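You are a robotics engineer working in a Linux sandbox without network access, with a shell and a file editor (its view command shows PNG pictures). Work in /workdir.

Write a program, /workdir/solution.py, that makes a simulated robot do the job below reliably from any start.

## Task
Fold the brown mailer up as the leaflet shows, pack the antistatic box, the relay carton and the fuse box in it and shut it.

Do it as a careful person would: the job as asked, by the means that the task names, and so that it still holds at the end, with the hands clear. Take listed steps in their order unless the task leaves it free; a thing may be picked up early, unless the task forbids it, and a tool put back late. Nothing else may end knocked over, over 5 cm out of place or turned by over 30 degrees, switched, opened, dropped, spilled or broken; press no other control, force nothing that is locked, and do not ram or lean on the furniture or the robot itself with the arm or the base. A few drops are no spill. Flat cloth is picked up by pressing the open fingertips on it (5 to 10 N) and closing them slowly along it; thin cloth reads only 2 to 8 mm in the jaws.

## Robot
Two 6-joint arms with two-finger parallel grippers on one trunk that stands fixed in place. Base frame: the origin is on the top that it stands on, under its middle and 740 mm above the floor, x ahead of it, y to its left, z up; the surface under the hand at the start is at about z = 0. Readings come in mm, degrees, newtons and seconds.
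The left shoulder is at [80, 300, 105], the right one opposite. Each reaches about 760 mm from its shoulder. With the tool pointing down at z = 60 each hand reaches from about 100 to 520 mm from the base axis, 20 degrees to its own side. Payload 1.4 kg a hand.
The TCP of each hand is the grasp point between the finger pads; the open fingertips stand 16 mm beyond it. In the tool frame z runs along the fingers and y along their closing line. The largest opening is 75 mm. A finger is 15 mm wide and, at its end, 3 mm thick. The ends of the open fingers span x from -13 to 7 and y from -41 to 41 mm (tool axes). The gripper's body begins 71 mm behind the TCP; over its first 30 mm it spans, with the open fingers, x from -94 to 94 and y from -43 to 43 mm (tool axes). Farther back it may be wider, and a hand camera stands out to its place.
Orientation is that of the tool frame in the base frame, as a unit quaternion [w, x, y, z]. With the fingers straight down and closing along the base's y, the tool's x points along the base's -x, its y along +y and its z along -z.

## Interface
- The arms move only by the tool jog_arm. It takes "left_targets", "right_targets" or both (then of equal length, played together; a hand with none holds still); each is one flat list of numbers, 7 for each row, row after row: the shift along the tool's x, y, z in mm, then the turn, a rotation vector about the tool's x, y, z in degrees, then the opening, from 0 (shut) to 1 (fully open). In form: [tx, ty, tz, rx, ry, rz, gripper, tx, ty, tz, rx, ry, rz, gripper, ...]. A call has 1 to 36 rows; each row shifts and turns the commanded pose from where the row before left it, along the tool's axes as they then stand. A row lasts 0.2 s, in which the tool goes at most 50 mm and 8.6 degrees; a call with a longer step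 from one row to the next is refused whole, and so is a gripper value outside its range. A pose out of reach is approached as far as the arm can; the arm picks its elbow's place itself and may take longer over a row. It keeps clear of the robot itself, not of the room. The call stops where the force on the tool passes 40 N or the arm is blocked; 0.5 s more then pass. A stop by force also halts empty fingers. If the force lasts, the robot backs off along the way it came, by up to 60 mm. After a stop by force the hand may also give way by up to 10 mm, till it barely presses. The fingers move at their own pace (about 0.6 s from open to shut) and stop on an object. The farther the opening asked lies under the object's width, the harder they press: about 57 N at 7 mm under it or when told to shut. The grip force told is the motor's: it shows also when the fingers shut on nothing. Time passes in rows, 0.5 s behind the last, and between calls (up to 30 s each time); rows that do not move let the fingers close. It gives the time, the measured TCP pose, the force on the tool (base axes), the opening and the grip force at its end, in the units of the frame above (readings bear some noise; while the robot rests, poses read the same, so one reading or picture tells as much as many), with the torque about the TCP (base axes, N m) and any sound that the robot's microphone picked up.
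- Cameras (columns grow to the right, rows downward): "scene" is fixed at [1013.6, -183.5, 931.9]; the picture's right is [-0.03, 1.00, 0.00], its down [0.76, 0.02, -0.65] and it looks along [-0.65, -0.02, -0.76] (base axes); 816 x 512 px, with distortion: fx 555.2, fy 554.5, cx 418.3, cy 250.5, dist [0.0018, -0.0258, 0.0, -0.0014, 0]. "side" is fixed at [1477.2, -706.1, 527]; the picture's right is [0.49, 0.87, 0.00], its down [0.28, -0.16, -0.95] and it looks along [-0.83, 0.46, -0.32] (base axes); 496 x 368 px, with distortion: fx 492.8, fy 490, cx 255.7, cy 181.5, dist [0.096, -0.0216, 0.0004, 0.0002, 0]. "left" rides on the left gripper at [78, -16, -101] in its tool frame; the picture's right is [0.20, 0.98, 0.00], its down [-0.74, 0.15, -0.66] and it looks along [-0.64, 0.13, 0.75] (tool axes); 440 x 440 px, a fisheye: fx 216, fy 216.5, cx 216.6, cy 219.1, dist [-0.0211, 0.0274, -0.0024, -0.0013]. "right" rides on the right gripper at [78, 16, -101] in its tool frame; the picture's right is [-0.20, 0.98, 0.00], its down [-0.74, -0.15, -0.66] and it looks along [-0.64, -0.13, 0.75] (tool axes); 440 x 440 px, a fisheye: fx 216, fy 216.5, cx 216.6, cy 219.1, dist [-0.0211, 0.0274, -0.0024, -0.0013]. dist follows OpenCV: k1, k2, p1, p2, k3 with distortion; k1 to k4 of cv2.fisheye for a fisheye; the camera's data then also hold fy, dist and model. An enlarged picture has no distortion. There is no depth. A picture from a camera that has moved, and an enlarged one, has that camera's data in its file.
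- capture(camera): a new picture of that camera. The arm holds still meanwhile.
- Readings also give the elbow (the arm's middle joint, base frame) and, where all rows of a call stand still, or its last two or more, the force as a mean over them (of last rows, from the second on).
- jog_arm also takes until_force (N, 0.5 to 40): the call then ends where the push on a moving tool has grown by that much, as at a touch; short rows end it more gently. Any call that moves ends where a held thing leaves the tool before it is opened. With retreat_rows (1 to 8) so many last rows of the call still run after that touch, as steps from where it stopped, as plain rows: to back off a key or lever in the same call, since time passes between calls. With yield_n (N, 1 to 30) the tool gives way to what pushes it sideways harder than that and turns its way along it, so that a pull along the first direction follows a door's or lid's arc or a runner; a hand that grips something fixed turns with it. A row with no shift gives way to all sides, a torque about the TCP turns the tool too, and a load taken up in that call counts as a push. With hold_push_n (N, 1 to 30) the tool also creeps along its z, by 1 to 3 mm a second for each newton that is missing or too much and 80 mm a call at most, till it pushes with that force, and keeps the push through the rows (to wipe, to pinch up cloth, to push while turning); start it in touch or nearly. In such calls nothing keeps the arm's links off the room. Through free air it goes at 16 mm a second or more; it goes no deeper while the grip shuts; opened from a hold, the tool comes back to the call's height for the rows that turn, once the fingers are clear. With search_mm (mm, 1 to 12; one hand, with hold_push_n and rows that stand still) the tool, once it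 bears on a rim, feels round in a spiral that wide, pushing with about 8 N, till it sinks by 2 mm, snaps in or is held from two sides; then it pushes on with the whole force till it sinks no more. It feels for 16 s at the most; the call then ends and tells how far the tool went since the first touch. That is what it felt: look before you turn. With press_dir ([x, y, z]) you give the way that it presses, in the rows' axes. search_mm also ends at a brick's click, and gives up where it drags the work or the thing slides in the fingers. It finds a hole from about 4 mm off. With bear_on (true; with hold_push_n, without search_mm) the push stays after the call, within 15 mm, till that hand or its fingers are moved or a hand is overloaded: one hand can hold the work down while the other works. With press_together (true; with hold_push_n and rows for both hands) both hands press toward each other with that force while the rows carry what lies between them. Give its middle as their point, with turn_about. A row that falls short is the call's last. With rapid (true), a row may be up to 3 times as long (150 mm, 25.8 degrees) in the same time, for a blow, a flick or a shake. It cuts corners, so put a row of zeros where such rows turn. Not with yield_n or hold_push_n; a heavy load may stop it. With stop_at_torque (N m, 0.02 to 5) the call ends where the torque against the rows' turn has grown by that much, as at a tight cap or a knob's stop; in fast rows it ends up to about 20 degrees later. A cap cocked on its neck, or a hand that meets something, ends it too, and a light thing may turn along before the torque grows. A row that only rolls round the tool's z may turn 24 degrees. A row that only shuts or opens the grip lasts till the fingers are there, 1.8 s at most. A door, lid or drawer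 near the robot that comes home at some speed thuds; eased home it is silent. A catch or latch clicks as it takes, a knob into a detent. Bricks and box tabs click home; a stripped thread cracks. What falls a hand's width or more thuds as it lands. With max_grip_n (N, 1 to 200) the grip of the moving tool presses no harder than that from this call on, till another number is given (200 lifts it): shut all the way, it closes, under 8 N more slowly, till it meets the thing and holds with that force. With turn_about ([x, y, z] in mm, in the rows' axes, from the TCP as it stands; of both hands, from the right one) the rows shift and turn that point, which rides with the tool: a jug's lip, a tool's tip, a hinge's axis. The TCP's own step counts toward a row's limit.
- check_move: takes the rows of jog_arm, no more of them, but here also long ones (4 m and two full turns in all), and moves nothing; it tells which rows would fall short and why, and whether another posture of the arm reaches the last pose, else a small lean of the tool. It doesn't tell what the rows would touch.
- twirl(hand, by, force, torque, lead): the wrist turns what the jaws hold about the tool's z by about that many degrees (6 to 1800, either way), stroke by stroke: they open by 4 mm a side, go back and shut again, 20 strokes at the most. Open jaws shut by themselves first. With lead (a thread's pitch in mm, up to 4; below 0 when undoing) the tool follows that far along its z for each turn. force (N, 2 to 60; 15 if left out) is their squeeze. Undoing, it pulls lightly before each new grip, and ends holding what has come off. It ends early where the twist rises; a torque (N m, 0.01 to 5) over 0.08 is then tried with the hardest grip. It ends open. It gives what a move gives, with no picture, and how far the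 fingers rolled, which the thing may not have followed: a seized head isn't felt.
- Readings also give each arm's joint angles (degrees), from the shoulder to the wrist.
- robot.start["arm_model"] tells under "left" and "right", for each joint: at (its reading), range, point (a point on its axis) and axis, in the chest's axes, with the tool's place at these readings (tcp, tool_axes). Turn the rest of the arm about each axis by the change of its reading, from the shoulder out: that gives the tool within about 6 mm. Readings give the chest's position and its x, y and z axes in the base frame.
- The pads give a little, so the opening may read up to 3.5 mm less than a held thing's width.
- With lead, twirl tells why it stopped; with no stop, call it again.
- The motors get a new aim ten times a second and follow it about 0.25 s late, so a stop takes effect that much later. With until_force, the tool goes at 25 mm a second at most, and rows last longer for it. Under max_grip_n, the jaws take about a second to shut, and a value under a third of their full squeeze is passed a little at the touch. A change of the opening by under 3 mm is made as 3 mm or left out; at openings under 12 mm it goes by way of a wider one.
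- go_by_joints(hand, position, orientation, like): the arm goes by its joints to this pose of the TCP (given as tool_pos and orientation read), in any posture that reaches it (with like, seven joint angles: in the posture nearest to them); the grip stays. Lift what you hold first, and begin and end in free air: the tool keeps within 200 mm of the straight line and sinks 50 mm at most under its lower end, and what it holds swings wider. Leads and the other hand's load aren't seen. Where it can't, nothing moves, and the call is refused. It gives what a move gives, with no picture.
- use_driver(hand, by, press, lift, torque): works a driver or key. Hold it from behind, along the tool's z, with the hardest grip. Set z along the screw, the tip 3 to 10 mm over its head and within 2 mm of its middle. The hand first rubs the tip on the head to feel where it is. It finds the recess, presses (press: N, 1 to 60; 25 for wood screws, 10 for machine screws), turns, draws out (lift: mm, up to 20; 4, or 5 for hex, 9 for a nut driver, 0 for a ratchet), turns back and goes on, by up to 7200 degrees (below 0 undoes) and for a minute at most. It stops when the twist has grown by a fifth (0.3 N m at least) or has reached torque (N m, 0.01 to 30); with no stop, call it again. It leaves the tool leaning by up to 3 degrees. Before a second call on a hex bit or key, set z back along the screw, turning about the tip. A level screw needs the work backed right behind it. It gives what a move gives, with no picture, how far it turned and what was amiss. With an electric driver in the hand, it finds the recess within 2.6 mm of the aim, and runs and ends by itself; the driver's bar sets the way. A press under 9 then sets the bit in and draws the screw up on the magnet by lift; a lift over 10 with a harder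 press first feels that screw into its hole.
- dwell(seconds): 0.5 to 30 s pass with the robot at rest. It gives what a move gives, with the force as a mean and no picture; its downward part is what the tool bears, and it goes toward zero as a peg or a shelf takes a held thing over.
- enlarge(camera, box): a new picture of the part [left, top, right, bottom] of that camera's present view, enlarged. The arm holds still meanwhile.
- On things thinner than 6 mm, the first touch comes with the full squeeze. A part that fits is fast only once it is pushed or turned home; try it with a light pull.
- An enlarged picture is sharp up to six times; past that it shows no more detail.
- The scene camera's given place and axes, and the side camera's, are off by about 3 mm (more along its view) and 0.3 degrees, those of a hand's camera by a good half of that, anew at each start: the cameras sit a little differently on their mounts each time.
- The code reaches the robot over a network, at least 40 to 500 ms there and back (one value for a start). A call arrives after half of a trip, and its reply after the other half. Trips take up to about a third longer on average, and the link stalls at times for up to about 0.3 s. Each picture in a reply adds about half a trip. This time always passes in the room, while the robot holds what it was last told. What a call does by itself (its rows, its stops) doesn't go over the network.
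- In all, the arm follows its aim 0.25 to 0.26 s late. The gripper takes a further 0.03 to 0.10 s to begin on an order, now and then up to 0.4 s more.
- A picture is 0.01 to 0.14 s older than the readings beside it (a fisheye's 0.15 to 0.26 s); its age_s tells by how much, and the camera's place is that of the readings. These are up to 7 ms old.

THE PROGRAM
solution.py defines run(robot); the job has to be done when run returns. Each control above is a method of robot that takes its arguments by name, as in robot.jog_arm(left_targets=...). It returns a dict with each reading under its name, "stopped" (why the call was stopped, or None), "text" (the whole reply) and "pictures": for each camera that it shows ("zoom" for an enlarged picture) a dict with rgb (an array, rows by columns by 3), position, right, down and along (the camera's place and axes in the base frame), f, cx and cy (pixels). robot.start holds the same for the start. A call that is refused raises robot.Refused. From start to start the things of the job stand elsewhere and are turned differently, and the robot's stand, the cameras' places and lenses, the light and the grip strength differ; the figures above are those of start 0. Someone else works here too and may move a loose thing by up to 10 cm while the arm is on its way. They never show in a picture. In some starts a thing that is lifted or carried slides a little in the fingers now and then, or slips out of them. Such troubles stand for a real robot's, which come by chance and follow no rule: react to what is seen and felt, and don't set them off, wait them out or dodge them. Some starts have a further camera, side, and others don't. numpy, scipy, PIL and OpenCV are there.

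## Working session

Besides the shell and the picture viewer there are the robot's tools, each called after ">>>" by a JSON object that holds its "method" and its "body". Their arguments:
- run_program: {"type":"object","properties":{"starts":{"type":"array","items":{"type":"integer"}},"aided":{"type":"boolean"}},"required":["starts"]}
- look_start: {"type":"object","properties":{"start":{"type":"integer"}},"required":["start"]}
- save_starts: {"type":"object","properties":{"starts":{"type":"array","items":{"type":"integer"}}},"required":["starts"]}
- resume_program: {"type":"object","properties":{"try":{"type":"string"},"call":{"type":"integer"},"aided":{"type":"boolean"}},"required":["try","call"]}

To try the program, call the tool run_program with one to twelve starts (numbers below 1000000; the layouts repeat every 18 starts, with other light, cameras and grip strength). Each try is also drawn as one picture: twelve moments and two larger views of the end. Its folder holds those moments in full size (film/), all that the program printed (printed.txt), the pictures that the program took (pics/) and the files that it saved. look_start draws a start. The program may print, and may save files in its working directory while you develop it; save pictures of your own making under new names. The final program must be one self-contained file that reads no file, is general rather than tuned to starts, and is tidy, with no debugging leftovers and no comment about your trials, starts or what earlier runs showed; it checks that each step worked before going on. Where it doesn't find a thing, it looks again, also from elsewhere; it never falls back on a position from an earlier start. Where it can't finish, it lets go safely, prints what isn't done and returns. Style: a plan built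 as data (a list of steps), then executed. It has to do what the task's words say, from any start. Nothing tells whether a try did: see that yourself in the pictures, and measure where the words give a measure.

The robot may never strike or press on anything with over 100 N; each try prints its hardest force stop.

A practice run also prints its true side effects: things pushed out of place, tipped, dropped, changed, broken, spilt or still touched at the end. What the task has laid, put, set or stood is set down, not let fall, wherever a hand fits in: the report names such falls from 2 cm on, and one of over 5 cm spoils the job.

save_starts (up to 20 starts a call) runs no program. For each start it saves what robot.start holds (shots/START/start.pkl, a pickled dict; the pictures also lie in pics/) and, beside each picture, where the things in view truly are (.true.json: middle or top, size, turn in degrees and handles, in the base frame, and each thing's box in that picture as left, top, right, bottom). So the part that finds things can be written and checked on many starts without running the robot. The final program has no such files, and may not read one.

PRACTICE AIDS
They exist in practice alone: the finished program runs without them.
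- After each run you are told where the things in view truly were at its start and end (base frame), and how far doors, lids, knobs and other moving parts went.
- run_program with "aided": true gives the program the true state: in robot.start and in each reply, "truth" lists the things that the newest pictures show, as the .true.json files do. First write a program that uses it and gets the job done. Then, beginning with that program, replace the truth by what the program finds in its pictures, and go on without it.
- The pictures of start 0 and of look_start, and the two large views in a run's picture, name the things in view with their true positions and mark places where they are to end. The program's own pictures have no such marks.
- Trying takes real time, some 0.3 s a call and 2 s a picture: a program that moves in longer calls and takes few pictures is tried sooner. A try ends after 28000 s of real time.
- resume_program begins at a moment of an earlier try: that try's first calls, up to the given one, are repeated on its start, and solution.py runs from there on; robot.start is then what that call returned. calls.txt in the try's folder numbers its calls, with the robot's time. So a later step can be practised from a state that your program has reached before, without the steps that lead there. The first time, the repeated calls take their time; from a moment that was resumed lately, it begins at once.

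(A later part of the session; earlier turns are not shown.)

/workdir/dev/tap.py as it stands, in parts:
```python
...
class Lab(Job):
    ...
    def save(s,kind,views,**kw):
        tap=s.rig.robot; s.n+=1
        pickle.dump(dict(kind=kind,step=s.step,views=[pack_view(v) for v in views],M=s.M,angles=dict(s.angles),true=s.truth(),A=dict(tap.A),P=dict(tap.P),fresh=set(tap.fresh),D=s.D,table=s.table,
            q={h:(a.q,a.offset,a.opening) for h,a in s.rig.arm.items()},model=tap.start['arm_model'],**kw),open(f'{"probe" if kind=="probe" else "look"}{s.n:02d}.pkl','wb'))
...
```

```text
truly, at the start (base frame, mm): brown mailer middle [239.0, -148.0, 2.0], turned 167.0 degrees; antistatic box middle [491.0, -236.0, 11.0], turned -125.0 degrees; brown mailer inside top [238.0, -152.0, 3.0], turned 167.0 degrees; relay carton middle [601.0, -319.0, 9.0], turned 104.0 degrees; fuse box middle [456.0, -353.0, 9.0], turned -32.0 degrees; brown mailer left back ear middle [349.0, -274.0, 2.0], turned to 0.0 degrees (shut 90.0, open 0.0); brown mailer left wall top middle [415.0, -187.0, 2.0], turned to -0.0 degrees (shut 90.0, open 0.0); brown mailer left inner wall middle [451.0, -195.0, 2.0], turned to -0.0 degrees (shut 90.0, open 0.0); brown mailer left lid wing middle [315.0, -370.0, 2.0], turned to 0.0 degrees (shut 90.0, open 0.0); brown mailer left outer wall middle [378.0, -179.0, 2.0], turned to -0.0 degrees (shut 90.0, open 0.0); brown mailer back wall middle [217.0, -246.0, 2.0], turned to 0.0 degrees (shut 90.0, open 0.0); brown mailer lid middle [195.0, -342.0, 2.0], turned to -0.0 degrees (shut 90.0, open 0.0); brown mailer left front ear middle [393.0, -81.0, 2.0], turned to -0.0 degrees (shut 90.0, open 0.0); brown mailer tuck flap middle [174.0, -435.0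, 2.0], turned to -0.0 degrees (shut 90.0, open 0.0); brown mailer front wall middle [261.0, -50.0, 2.0], turned to -0.0 degrees (shut 90.0, open 0.0); brown mailer right back ear middle [86.0, -215.0, 2.0], turned to 0.0 degrees (shut 90.0, open 0.0)
truly, at the end (base frame, mm): brown mailer middle [362.0, -36.0, 2.0], turned 90.0 degrees; antistatic box middle [387.0, -342.0, 9.0], turned -98.0 degrees; brown mailer inside top [358.0, -36.0, 3.0], turned 90.0 degrees; relay carton middle [327.0, -470.0, 9.0], turned 155.0 degrees; fuse box middle [360.0, -623.0, 9.0], turned -42.0 degrees; brown mailer left lid wing middle [273.0, -159.0, 132.0], turned to 0.0 degrees (shut 90.0, open 0.0); brown mailer right lid wing middle [275.0, 86.0, 133.0], turned to 6.6 degrees (shut 90.0, open 0.0); brown mailer left inner wall middle [363.0, -252.0, 7.0], turned to 11.4 degrees (shut 90.0, open 0.0); brown mailer left wall top middle [362.0, -216.0, 2.0], turned to -1.6 degrees (shut 90.0, open 0.0); brown mailer right wall top middle [361.0, 69.0, 70.0], turned to 80.4 degrees (shut 90.0, open 0.0); brown mailer left front ear middle [400.0, -147.0, 35.0], turned to 77.7 degrees (shut 90.0, open 0.0); brown mailer left back ear middle [325.0, -143.0, 35.0], turned to 86.9 degrees (shut 90.0, open 0.0); brown mailer left outer wall middle [362.0, -178.0, 2.0], turned to 0.2 degrees (shut 90.0, open 0.0); brown mailer right outer wall middle [361.0, 73.0, 36.0], turned to 89.7 degrees (shut 90.0, open 0.0); brown mailer right front ear middle [399.0, 69.0, 35.0], turned to 89.6 degrees (shut 90.0, open 0.0); brown mailer right inner wall middle [361.0, 66.0, 37.0], turned to 98.9 degrees (shut 90.0, open 0.0)
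truly, parts that move: brown mailer left back ear turns from 90 (shut) to 0 (open) degrees: 0 at the start, -74.5 to 169.8 on the way, 86.9 at the end; brown mailer left wall top turns from 90 (shut) to 0 (open) degrees: -0 at the start, -1.7 to 12 on the way, -1.6 at the end; brown mailer left inner wall turns from 90 (shut) to 0 (open) degrees: -0 at the start, -0.9 to 40 on the way, 11.4 at the end; brown mailer left lid wing turns from 90 (shut) to 0 (open) degrees: 0 at the start, 0 to 0.1 on the way, 0 at the end; brown mailer left outer wall turns from 90 (shut) to 0 (open) degrees: -0 at the start, -3.1 to 2 on the way, 0.2 at the end; brown mailer back wall turns from 90 (shut) to 0 (open) degrees: 0 at the start, -0.1 to 89.1 on the way, 89.1 at the end; brown mailer lid turns from 90 (shut) to 0 (open) degrees: -0 at the start, -44.9 to 14.1 on the way, -18.4 at the end; brown mailer left front ear turns from 90 (shut) to 0 (open) degrees: -0 at the start, -64.7 to 151.3 on the way, 77.7 at the end
set the things aside: the antistatic box is not in the fingers
Stopped at: stand a side panel up. Not done: stand a side panel up; roll a side wall over and lock it; pack the antistatic box; pack the relay carton; pack the fuse box; crease the tuck flap; crease a lid wing; crease a lid wing; tuck the lid in; press the lid home

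start 150: the program ran to its end; ended at 1308 s after 691 calls; force stops 0; side effects: none; picture: runs/081_start150/film.png
truly, at the start (base frame, mm): brown mailer middle [278.0, 157.0, 2.0], turned 114.0 degrees; antistatic box middle [199.0, -180.0, 9.0], turned -79.0 degrees; brown mailer inside top [274.0, 156.0, 3.0], turned 114.0 degrees; relay carton middle [355.0, -259.0, 9.0], turned 39.0 degrees; fuse box middle [290.0, -140.0, 9.0], turned 115.0 degrees; brown mailer right front ear middle [315.0, 321.0, 2.0], turned to -0.0 degrees (shut 90.0, open 0.0); brown mailer front wall middle [370.0, 198.0, 2.0], turned to 0.0 degrees (shut 90.0, open 0.0); brown mailer right outer wall middle [221.0, 288.0, 2.0], turned to 0.0 degrees (shut 90.0, open 0.0); brown mailer right wall top middle [206.0, 322.0, 2.0], turned to 0.0 degrees (shut 90.0, open 0.0); brown mailer right inner wall middle [191.0, 356.0, 2.0], turned to 0.0 degrees (shut 90.0, open 0.0); brown mailer left front ear middle [423.0, 73.0, 2.0], turned to -0.0 degrees (shut 90.0, open 0.0); brown mailer left inner wall middle [364.0, -41.0, 2.0], turned to 0.0 degrees (shut 90.0, open 0.0); brown mailer right back ear middle [133.0, 242.0, 2.0], turned to 0.0 degrees (shut 90.0, open 0.0); brown mailer left outer wall middle [335.0, 27.0, 2.0], turned to 0.0 degrees (shut 90.0, open 0.0); brown mailer back wall middle [185.0, 117.0, 2.0], turned to -0.0 degrees (shut 90.0, open 0.0); brown mailer left wall top middle [349.0, -7.0, 2.0], turned to 0.0 degrees (shut 90.0, open 0.0)
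truly, at the end (base frame, mm): brown mailer middle [371.0, 41.0, 2.0], turned 93.0 degrees; antistatic box middle [344.0, 7.0, 12.0], turned -88.0 degrees; brown mailer inside top [367.0, 40.0, 3.0], turned 93.0 degrees; relay carton middle [396.0, 84.0, 12.0], turned 94.0 degrees; fuse box middle [407.0, -6.0, 12.0], turned -88.0 degrees; brown mailer right wall top middle [366.0, 146.0, 69.0], turned to 93.7 degrees (shut 90.0, open 0.0); brown mailer left wall top middle [376.0, -65.0, 69.0], turned to 93.0 degrees (shut 90.0, open 0.0); brown mailer right outer wall middle [366.0, 149.0, 36.0], turned to 89.6 degrees (shut 90.0, open 0.0); brown mailer right front ear middle [403.0, 147.0, 35.0], turned to 89.6 degrees (shut 90.0, open 0.0); brown mailer left outer wall middle [376.0, -68.0, 36.0], turned to 89.6 degrees (shut 90.0, open 0.0); brown mailer left front ear middle [412.0, -63.0, 35.0], turned to 89.6 degrees (shut 90.0, open 0.0); brown mailer right inner wall middle [366.0, 142.0, 36.0], turned to 85.7 degrees (shut 90.0, open 0.0); brown mailer right lid wing middle [367.0, 134.0, 42.0], turned to 98.8 degrees (shut 90.0, open 0.0); brown mailer left lid wing middle [375.0, -54.0, 42.0], turned to 94.5 degrees (shut 90.0, open 0.0); brown mailer left inner wall middle [375.0, -61.0, 36.0], turned to 86.4 degrees (shut 90.0, open 0.0); brown mailer right back ear middle [330.0, 144.0, 34.0], turned to 89.6 degrees (shut 90.0, open 0.0)
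truly, parts that move: brown mailer right front ear turns from 90 (shut) to 0 (open) degrees: -0 at the start, -53.9 to 150.1 on the way, 89.6 at the end; brown mailer front wall turns from 90 (shut) to 0 (open) degrees: 0 at the start, 0 to 154.5 on the way, 89.3 at the end; brown mailer right outer wall turns from 90 (shut) to 0 (open) degrees: 0 at the start, -2 to 90.4 on the way, 89.6 at the end; brown mailer right wall top turns from 90 (shut) to 0 (open) degrees: 0 at the start, -1.3 to 99 on the way, 93.7 at the end; brown mailer right inner wall turns from 90 (shut) to 0 (open) degrees: 0 at the start, 0 to 116.7 on the way, 85.7 at the end; brown mailer left front ear turns from 90 (shut) to 0 (open) degrees: -0 at the start, -53.9 to 153.2 on the way, 89.6 at the end; brown mailer left inner wall turns from 90 (shut) to 0 (open) degrees: 0 at the start, 0 to 111.5 on the way, 86.4 at the end; brown mailer right back ear turns from 90 (shut) to 0 (open) degrees: 0 at the start, -73.7 to 168.1 on the way, 89.6 at the end

start 151: the program ran to its end; ended at 1148 s after 664 calls; force stops 0; side effects: none; picture: runs/081_start151/film.png
truly, at the start (base frame, mm): brown mailer middle [257.0, 270.0, 2.0], turned 100.0 degrees; antistatic box middle [412.0, -245.0, 9.0], turned -63.0 degrees; brown mailer inside top [253.0, 269.0, 3.0], turned 100.0 degrees; relay carton middle [153.0, 25.0, 9.0], turned 96.0 degrees; fuse box middle [302.0, -254.0, 9.0], turned 50.0 degrees; brown mailer front wall middle [355.0, 288.0, 2.0], turned to 0.0 degrees (shut 90.0, open 0.0); brown mailer right front ear middle [330.0, 420.0, 2.0], turned to -0.0 degrees (shut 90.0, open 0.0); brown mailer left front ear middle [378.0, 155.0, 2.0],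 turned to -0.0 degrees (shut 90.0, open 0.0); brown mailer right outer wall middle [231.0, 410.0, 2.0], turned to 0.0 degrees (shut 90.0, open 0.0); brown mailer left outer wall middle [282.0, 130.0, 2.0], turned to 0.0 degrees (shut 90.0, open 0.0); brown mailer right wall top middle [225.0, 447.0, 2.0], turned to 0.0 degrees (shut 90.0, open 0.0); brown mailer left wall top middle [289.0, 93.0, 2.0], turned to 0.0 degrees (shut 90.0, open 0.0); brown mailer back wall middle [158.0, 252.0, 2.0], turned to -0.0 degrees (shut 90.0, open 0.0); brown mailer right inner wall middle [218.0, 483.0, 2.0], turned to 0.0 degrees (shut 90.0, open 0.0); brown mailer left inner wall middle [295.0, 57.0, 2.0], turned to 0.0 degrees (shut 90.0, open 0.0); brown mailer right back ear middle [135.0, 385.0, 2.0], turned to 0.0 degrees (shut 90.0, open 0.0)
truly, at the end (base frame, mm): brown mailer middle [368.0, 29.0, 2.0], turned 86.0 degrees; antistatic box middle [334.0, 5.0, 12.0], turned 83.0 degrees; relay carton middle [395.0, 70.0, 12.0], turned 85.0 degrees; fuse box middle [392.0, -22.0, 12.0], turned 85.0 degrees; brown mailer right wall top middle [376.0, 134.0, 69.0], turned to 93.8 degrees (shut 90.0, open 0.0); brown mailer left wall top middle [360.0, -76.0, 69.0], turned to 92.7 degrees (shut 90.0, open 0.0); brown mailer right outer wall middle [376.0, 138.0, 36.0], turned to 89.6 degrees (shut 90.0, open 0.0); brown mailer right front ear middle [412.0, 131.0, 35.0], turned to 89.6 degrees (shut 90.0, open 0.0); brown mailer right lid wing middle [375.0, 125.0, 42.0], turned to 91.4 degrees (shut 90.0, open 0.0); brown mailer left outer wall middle [359.0, -79.0, 36.0], turned to 89.6 degrees (shut 90.0, open 0.0); brown mailer left front ear middle [396.0, -78.0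, 35.0], turned to 89.6 degrees (shut 90.0, open 0.0); brown mailer right inner wall middle [375.0, 130.0, 36.0], turned to 85.6 degrees (shut 90.0, open 0.0); brown mailer left lid wing middle [360.0, -68.0, 42.0], turned to 89.5 degrees (shut 90.0, open 0.0); brown mailer left inner wall middle [360.0, -72.0, 36.0], turned to 86.6 degrees (shut 90.0, open 0.0); brown mailer right back ear middle [340.0, 137.0, 34.0], turned to 89.6 degrees (shut 90.0, open 0.0); brown mailer left back ear middle [324.0, -73.0, 34.0], turned to 89.6 degrees (shut 90.0, open 0.0)
truly, parts that move: brown mailer front wall turns from 90 (shut) to 0 (open) degrees: 0 at the start, 0 to 147.4 on the way, 89.3 at the end; brown mailer right front ear turns from 90 (shut) to 0 (open) degrees: -0 at the start, -28.3 to 153.1 on the way, 89.6 at the end; brown mailer left front ear turns from 90 (shut) to 0 (open) degrees: -0 at the start, -28.3 to 160.5 on the way, 89.6 at the end; brown mailer right outer wall turns from 90 (shut) to 0 (open) degrees: 0 at the start, -3.6 to 90.4 on the way, 89.6 at the end; brown mailer left outer wall turns from 90 (shut) to 0 (open) degrees: 0 at the start, -0.2 to 90.4 on the way, 89.6 at the end; brown mailer right wall top turns from 90 (shut) to 0 (open) degrees: 0 at the start, -1.3 to 98.4 on the way, 93.8 at the end; brown mailer left wall top turns from 90 (shut) to 0 (open) degrees: 0 at the start, -3 to 98.1 on the way, 92.7 at the end; brown mailer back wall turns from 90 (shut) to 0 (open) degrees: -0 at the start, -0.1 to 91.1 on the way, 91.1 at the end

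start 152: the program ran to its end; ended at 1104 s after 638 calls; force stops 0; side effects: none; picture: runs/081_start152/film.png
truly, at the start (base frame, mm): brown mailer middle [223.0, 63.0, 2.0], turned 151.0 degrees; antistatic box middle [576.0, -244.0, 9.0], turned 97.0 degrees; brown mailer inside top [221.0, 60.0, 3.0], turned 151.0 degrees; relay carton middle [347.0, -275.0, 9.0], turned 178.0 degrees; fuse box middle [465.0, -422.0, 9.0], turned 119.0 degrees; brown mailer front wall middle [271.0, 151.0, 2.0], turned to 0.0 degrees (shut 90.0, open 0.0); brown mailer left lid wing middle [233.0, -172.0, 2.0], turned to 0.0 degrees (shut 90.0, open 0.0); brown mailer left front ear middle [389.0, 85.0, 2.0], turned to -0.0 degrees (shut 90.0, open 0.0); brown mailer left back ear middle [293.0, -89.0, 2.0], turned to 0.0 degrees (shut 90.0, open 0.0); brown mailer right front ear middle [153.0, 215.0, 2.0], turned to -0.0 degrees (shut 90.0, open 0.0); brown mailer left inner wall middle [412.0, -42.0, 2.0], turned to 0.0 degrees (shut 90.0, open 0.0); brown mailer left wall top middle [380.0, -24.0, 2.0], turned to 0.0 degrees (shut 90.0, open 0.0); brown mailer left outer wall middle [347.0, -6.0, 2.0], turned to 0.0 degrees (shut 90.0, open 0.0); brown mailer lid middle [126.0, -112.0, 2.0], turned to -0.0 degrees (shut 90.0, open 0.0); brown mailer tuck flap middle [80.0, -195.0, 2.0], turned to -0.0 degrees (shut 90.0, open 0.0); brown mailer right outer wall middle [98.0, 132.0, 2.0], turned to 0.0 degrees (shut 90.0, open 0.0)
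truly, at the end (base frame, mm): brown mailer middle [347.0, -36.0, 2.0], turned 92.0 degrees; antistatic box middle [319.0, -63.0, 12.0], turned -91.0 degrees; brown mailer inside top [343.0, -36.0, 3.0], turned 92.0 degrees; relay carton middle [373.0, 6.0, 12.0], turned -88.0 degrees; fuse box middle [379.0, -82.0, 12.0], turned -88.0 degrees; brown mailer left wall top middle [350.0, -141.0, 69.0], turned to 93.4 degrees (shut 90.0, open 0.0); brown mailer right wall top middle [344.0, 69.0, 69.0], turned to 93.0 degrees (shut 90.0, open 0.0); brown mailer left outer wall middle [350.0, -145.0, 36.0], turned to 89.6 degrees (shut 90.0, open 0.0); brown mailer left front ear middle [387.0, -140.0, 35.0], turned to 89.6 degrees (shut 90.0, open 0.0); brown mailer left inner wall middle [350.0, -137.0, 36.0], turned to 86.0 degrees (shut 90.0, open 0.0); brown mailer left lid wing middle [350.0, -129.0, 42.0], turned to 98.6 degrees (shut 90.0, open 0.0); brown mailer right outer wall middle [344.0, 72.0, 36.0], turned to 89.6 degrees (shut 90.0, open 0.0); brown mailer right front ear middle [381.0, 70.0, 35.0], turned to 89.6 degrees (shut 90.0, open 0.0); brown mailer right lid wing middle [345.0, 60.0, 42.0], turned to 91.8 degrees (shut 90.0, open 0.0); brown mailer right inner wall middle [345.0, 65.0, 36.0], turned to 86.4 degrees (shut 90.0, open 0.0); brown mailer left back ear middle [314.0, -142.0, 34.0], turned to 89.6 degrees (shut 90.0, open 0.0)
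truly, parts that move: brown mailer front wall turns from 90 (shut) to 0 (open) degrees: 0 at the start, 0 to 144.4 on the way, 89.3 at the end; brown mailer left lid wing turns from 90 (shut) to 0 (open) degrees: 0 at the start, -1.4 to 168.5 on the way, 98.6 at the end; brown mailer left front ear turns from 90 (shut) to 0 (open) degrees: -0 at the start, -21.3 to 153.4 on the way, 89.6 at the end; brown mailer left back ear turns from 90 (shut) to 0 (open) degrees: 0 at the start, -74.8 to 162.2 on the way, 89.6 at the end; brown mailer right front ear turns from 90 (shut) to 0 (open) degrees: -0 at the start, -21.3 to 162.7 on the way, 89.6 at the end; brown mailer left inner wall turns from 90 (shut) to 0 (open) degrees: 0 at the start, 0 to 114 on the way, 86 at the end; brown mailer left wall top turns from 90 (shut) to 0 (open) degrees: 0 at the start, -1.2 to 98.3 on the way, 93.4 at the end; brown mailer left outer wall turns from 90 (shut) to 0 (open) degrees: 0 at the start, -1.9 to 90.4 on the way, 89.6 at the end
```

```bash
cd /workdir && ls runs/081_start149/film runs/081_start149 | head -40 && python3 - <<'E'
import glob
from PIL import Image, ImageDraw
S=Image.new('RGB',(4*480,3*300))
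for i,s in enumerate(range(141,153)):
    im=Image.open(f'runs/081_start{s}/film.png').convert('RGB'); w,h=im.size
    t=im.crop((0,h-400,640,h)).resize((480,300)); ImageDraw.Draw(t).text((4,4),str(s),fill='yellow'); S.paste(t,(i%4*480,i//4*300))
S.save('out/ends_081.png')
E
tail -130 runs/081_start149/calls.txt | awk '{printf "%s:%s:%s ", $1,$2,substr($4,1,3)}'
```

```text
runs/081_start149:
calls.txt
film
film.png
pics
printed.txt
solution.py

runs/081_start149/film:
00_0s.png
01_29s.png
02_83s.png
03_116s.png
04_165s.png
05_230s.png
06_309s.png
07_492s.png
08_576s.png
09_675s.png
10_831s.png
11_959s.png
426:752.6:jog 427:754.7:jog 428:755.8:jog 429:759.0:jog 430:760.3:jog 431:761.2:jog 432:762.5:jog 433:763.6:jog 434:764.6:jog 435:765.8:jog 436:767.8:jog 437:768.9:jog 438:772.2:jog 439:773.5:jog 440:774.4:jog 441:775.7:jog 442:776.7:jog 443:777.8:jog 444:778.9:jog 445:781.0:jog 446:782.1:jog 447:785.8:jog 448:787.7:jog 449:789.0:jog 450:790.6:jog 451:793.2:jog 452:795.5:jog 453:795.7:cap 454:795.9:cap 455:796.2:enl 456:796.5:enl 457:800.3:jog 458:801.8:jog 459:802.9:jog 460:804.0:jog 461:805.0:jog 462:807.1:jog 463:808.2:jog 464:815.1:jog 465:817.0:jog 466:818.1:jog 467:819.6:jog 468:821.0:jog 469:822.1:jog 470:829.0:jog 471:830.9:jog 472:832.2:jog 473:834.3:jog 474:837.0:jog 475:839.4:jog 476:839.5:cap 477:839.8:cap 478:840.0:enl 479:840.3:enl 480:846.2:jog 481:847.3:jog 482:849.8:jog 483:851.9:jog 484:853.0:jog 485:854.1:jog 486:855.1:jog 487:857.7:jog 488:858.8:jog 489:859.8:jog 490:860.9:jog 491:862.2:jog 492:863.5:jog 493:864.8:jog 494:867.1:jog 495:868.8:jog 496:870.5:jog 497:874.2:jog 498:874.4:cap 499:874.7:cap 500:874.9:enl 501:875.2:enl 502:881.8:jog 503:882.9:jog 504:885.4:jog 505:887.5:jog 506:888.5:jog 507:889.6:jog 508:890.7:jog 509:893.3:jog 510:894.4:jog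 511:895.5:jog 512:896.6:jog 513:897.9:jog 514:899.2:jog 515:900.5:jog 516:902.8:jog 517:904.5:jog 518:906.2:jog 519:910.0:jog 520:910.2:cap 521:910.4:cap 522:910.7:enl 523:911.0:enl 524:917.4:jog 525:918.5:jog 526:921.0:jog 527:923.1:jog 528:924.1:jog 529:925.2:jog 530:926.3:jog 531:928.8:jog 532:929.9:jog 533:931.1:jog 534:932.2:jog 535:933.5:jog 536:934.8:jog 537:936.1:jog 538:938.4:jog 539:940.1:jog 540:941.8:jog 541:945.5:jog 542:945.7:cap 543:945.9:cap 544:946.2:enl 545:946.5:enl 546:949.4:jog 547:950.9:jog 548:952.2:jog 549:953.1:jog 550:954.0:jog 551:954.9:jog 552:956.4:jog 553:957.5:jog 554:958.4:jog 555:959.3:jog 
```

View /workdir/runs/081_start149/film.png

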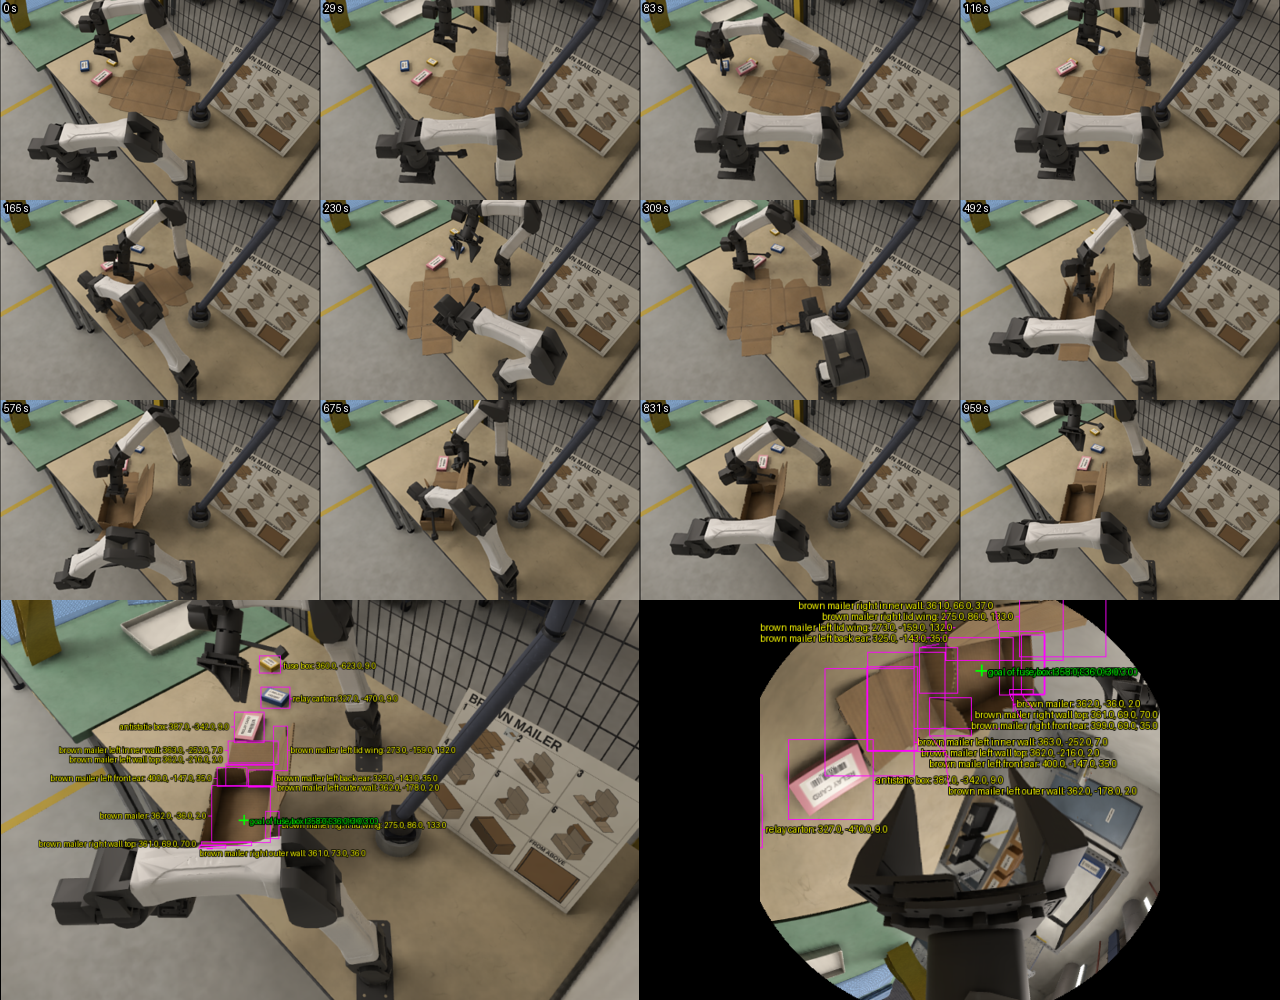

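View /workdir/out/ends_081.png

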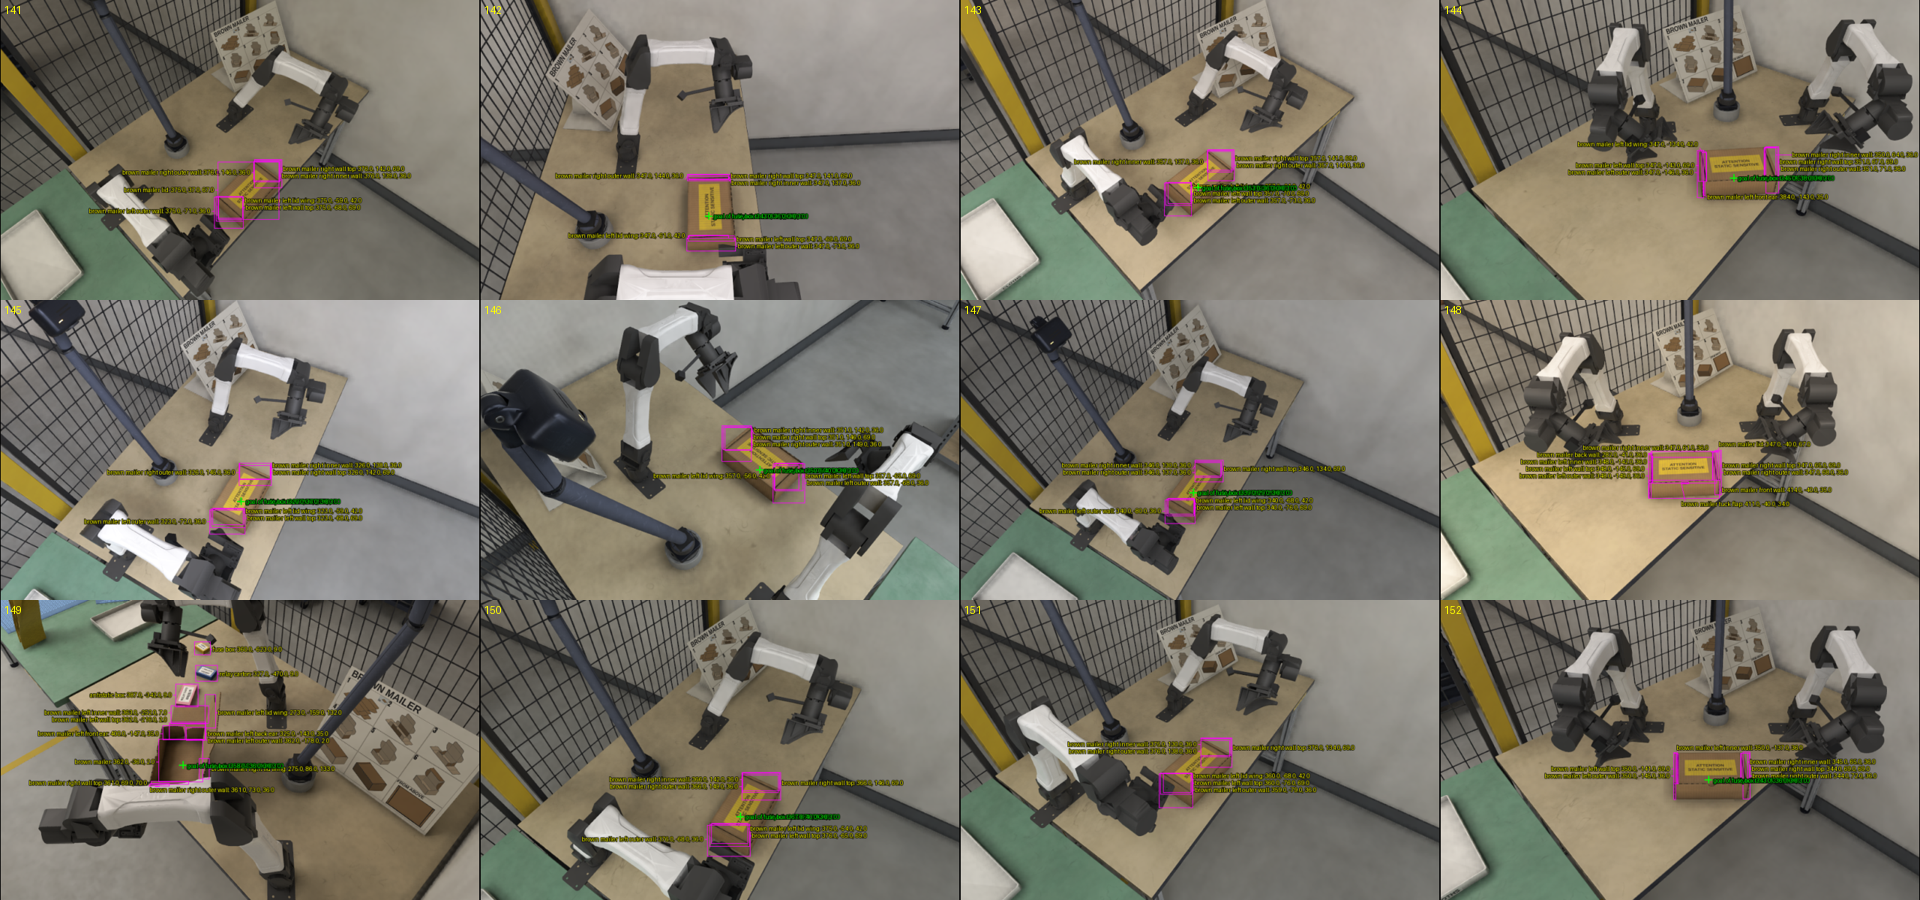

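```bash
cd /workdir && cmp solution.py dev/solution_080.py && cmp solution.py runs/081_start152/solution.py && echo "file = tested file"; python3 - <<'E'
import glob
from PIL import Image, ImageDraw
S=Image.new('RGB',(4*440,2*440))
for r,s in enumerate((141,148)):
    P=[p for p in sorted(glob.glob(f'runs/081_start{s}/pics/*.png'),key=lambda p:int(p.split('/')[-1].split('_')[0])) if p.endswith(('left.png','right.png'))]
    for c,p in enumerate([P[-12],P[-9],P[-8],P[-5]]):
        t=Image.open(p).convert('RGB').resize((440,440)); ImageDraw.Draw(t).text((4,4),f'{s} '+p.split('/')[-1],fill='yellow'); S.paste(t,(c*440,r*440))
S.save('out/inside_081.png')
E
```

```text
file = tested file
```

View /workdir/out/inside_081.png

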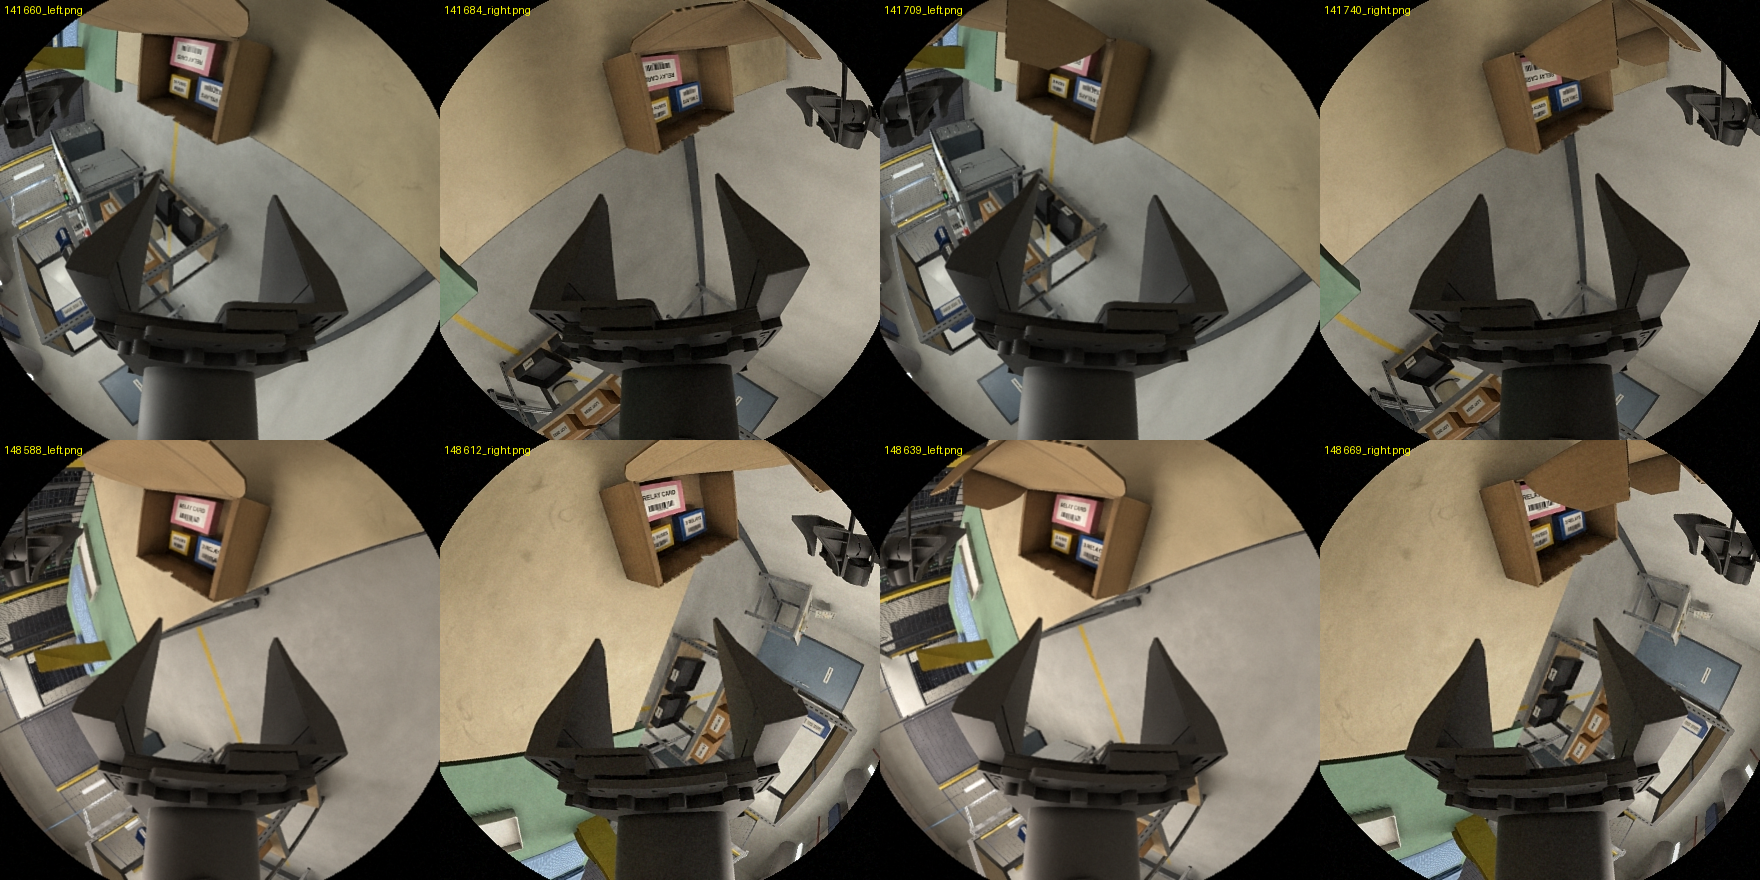

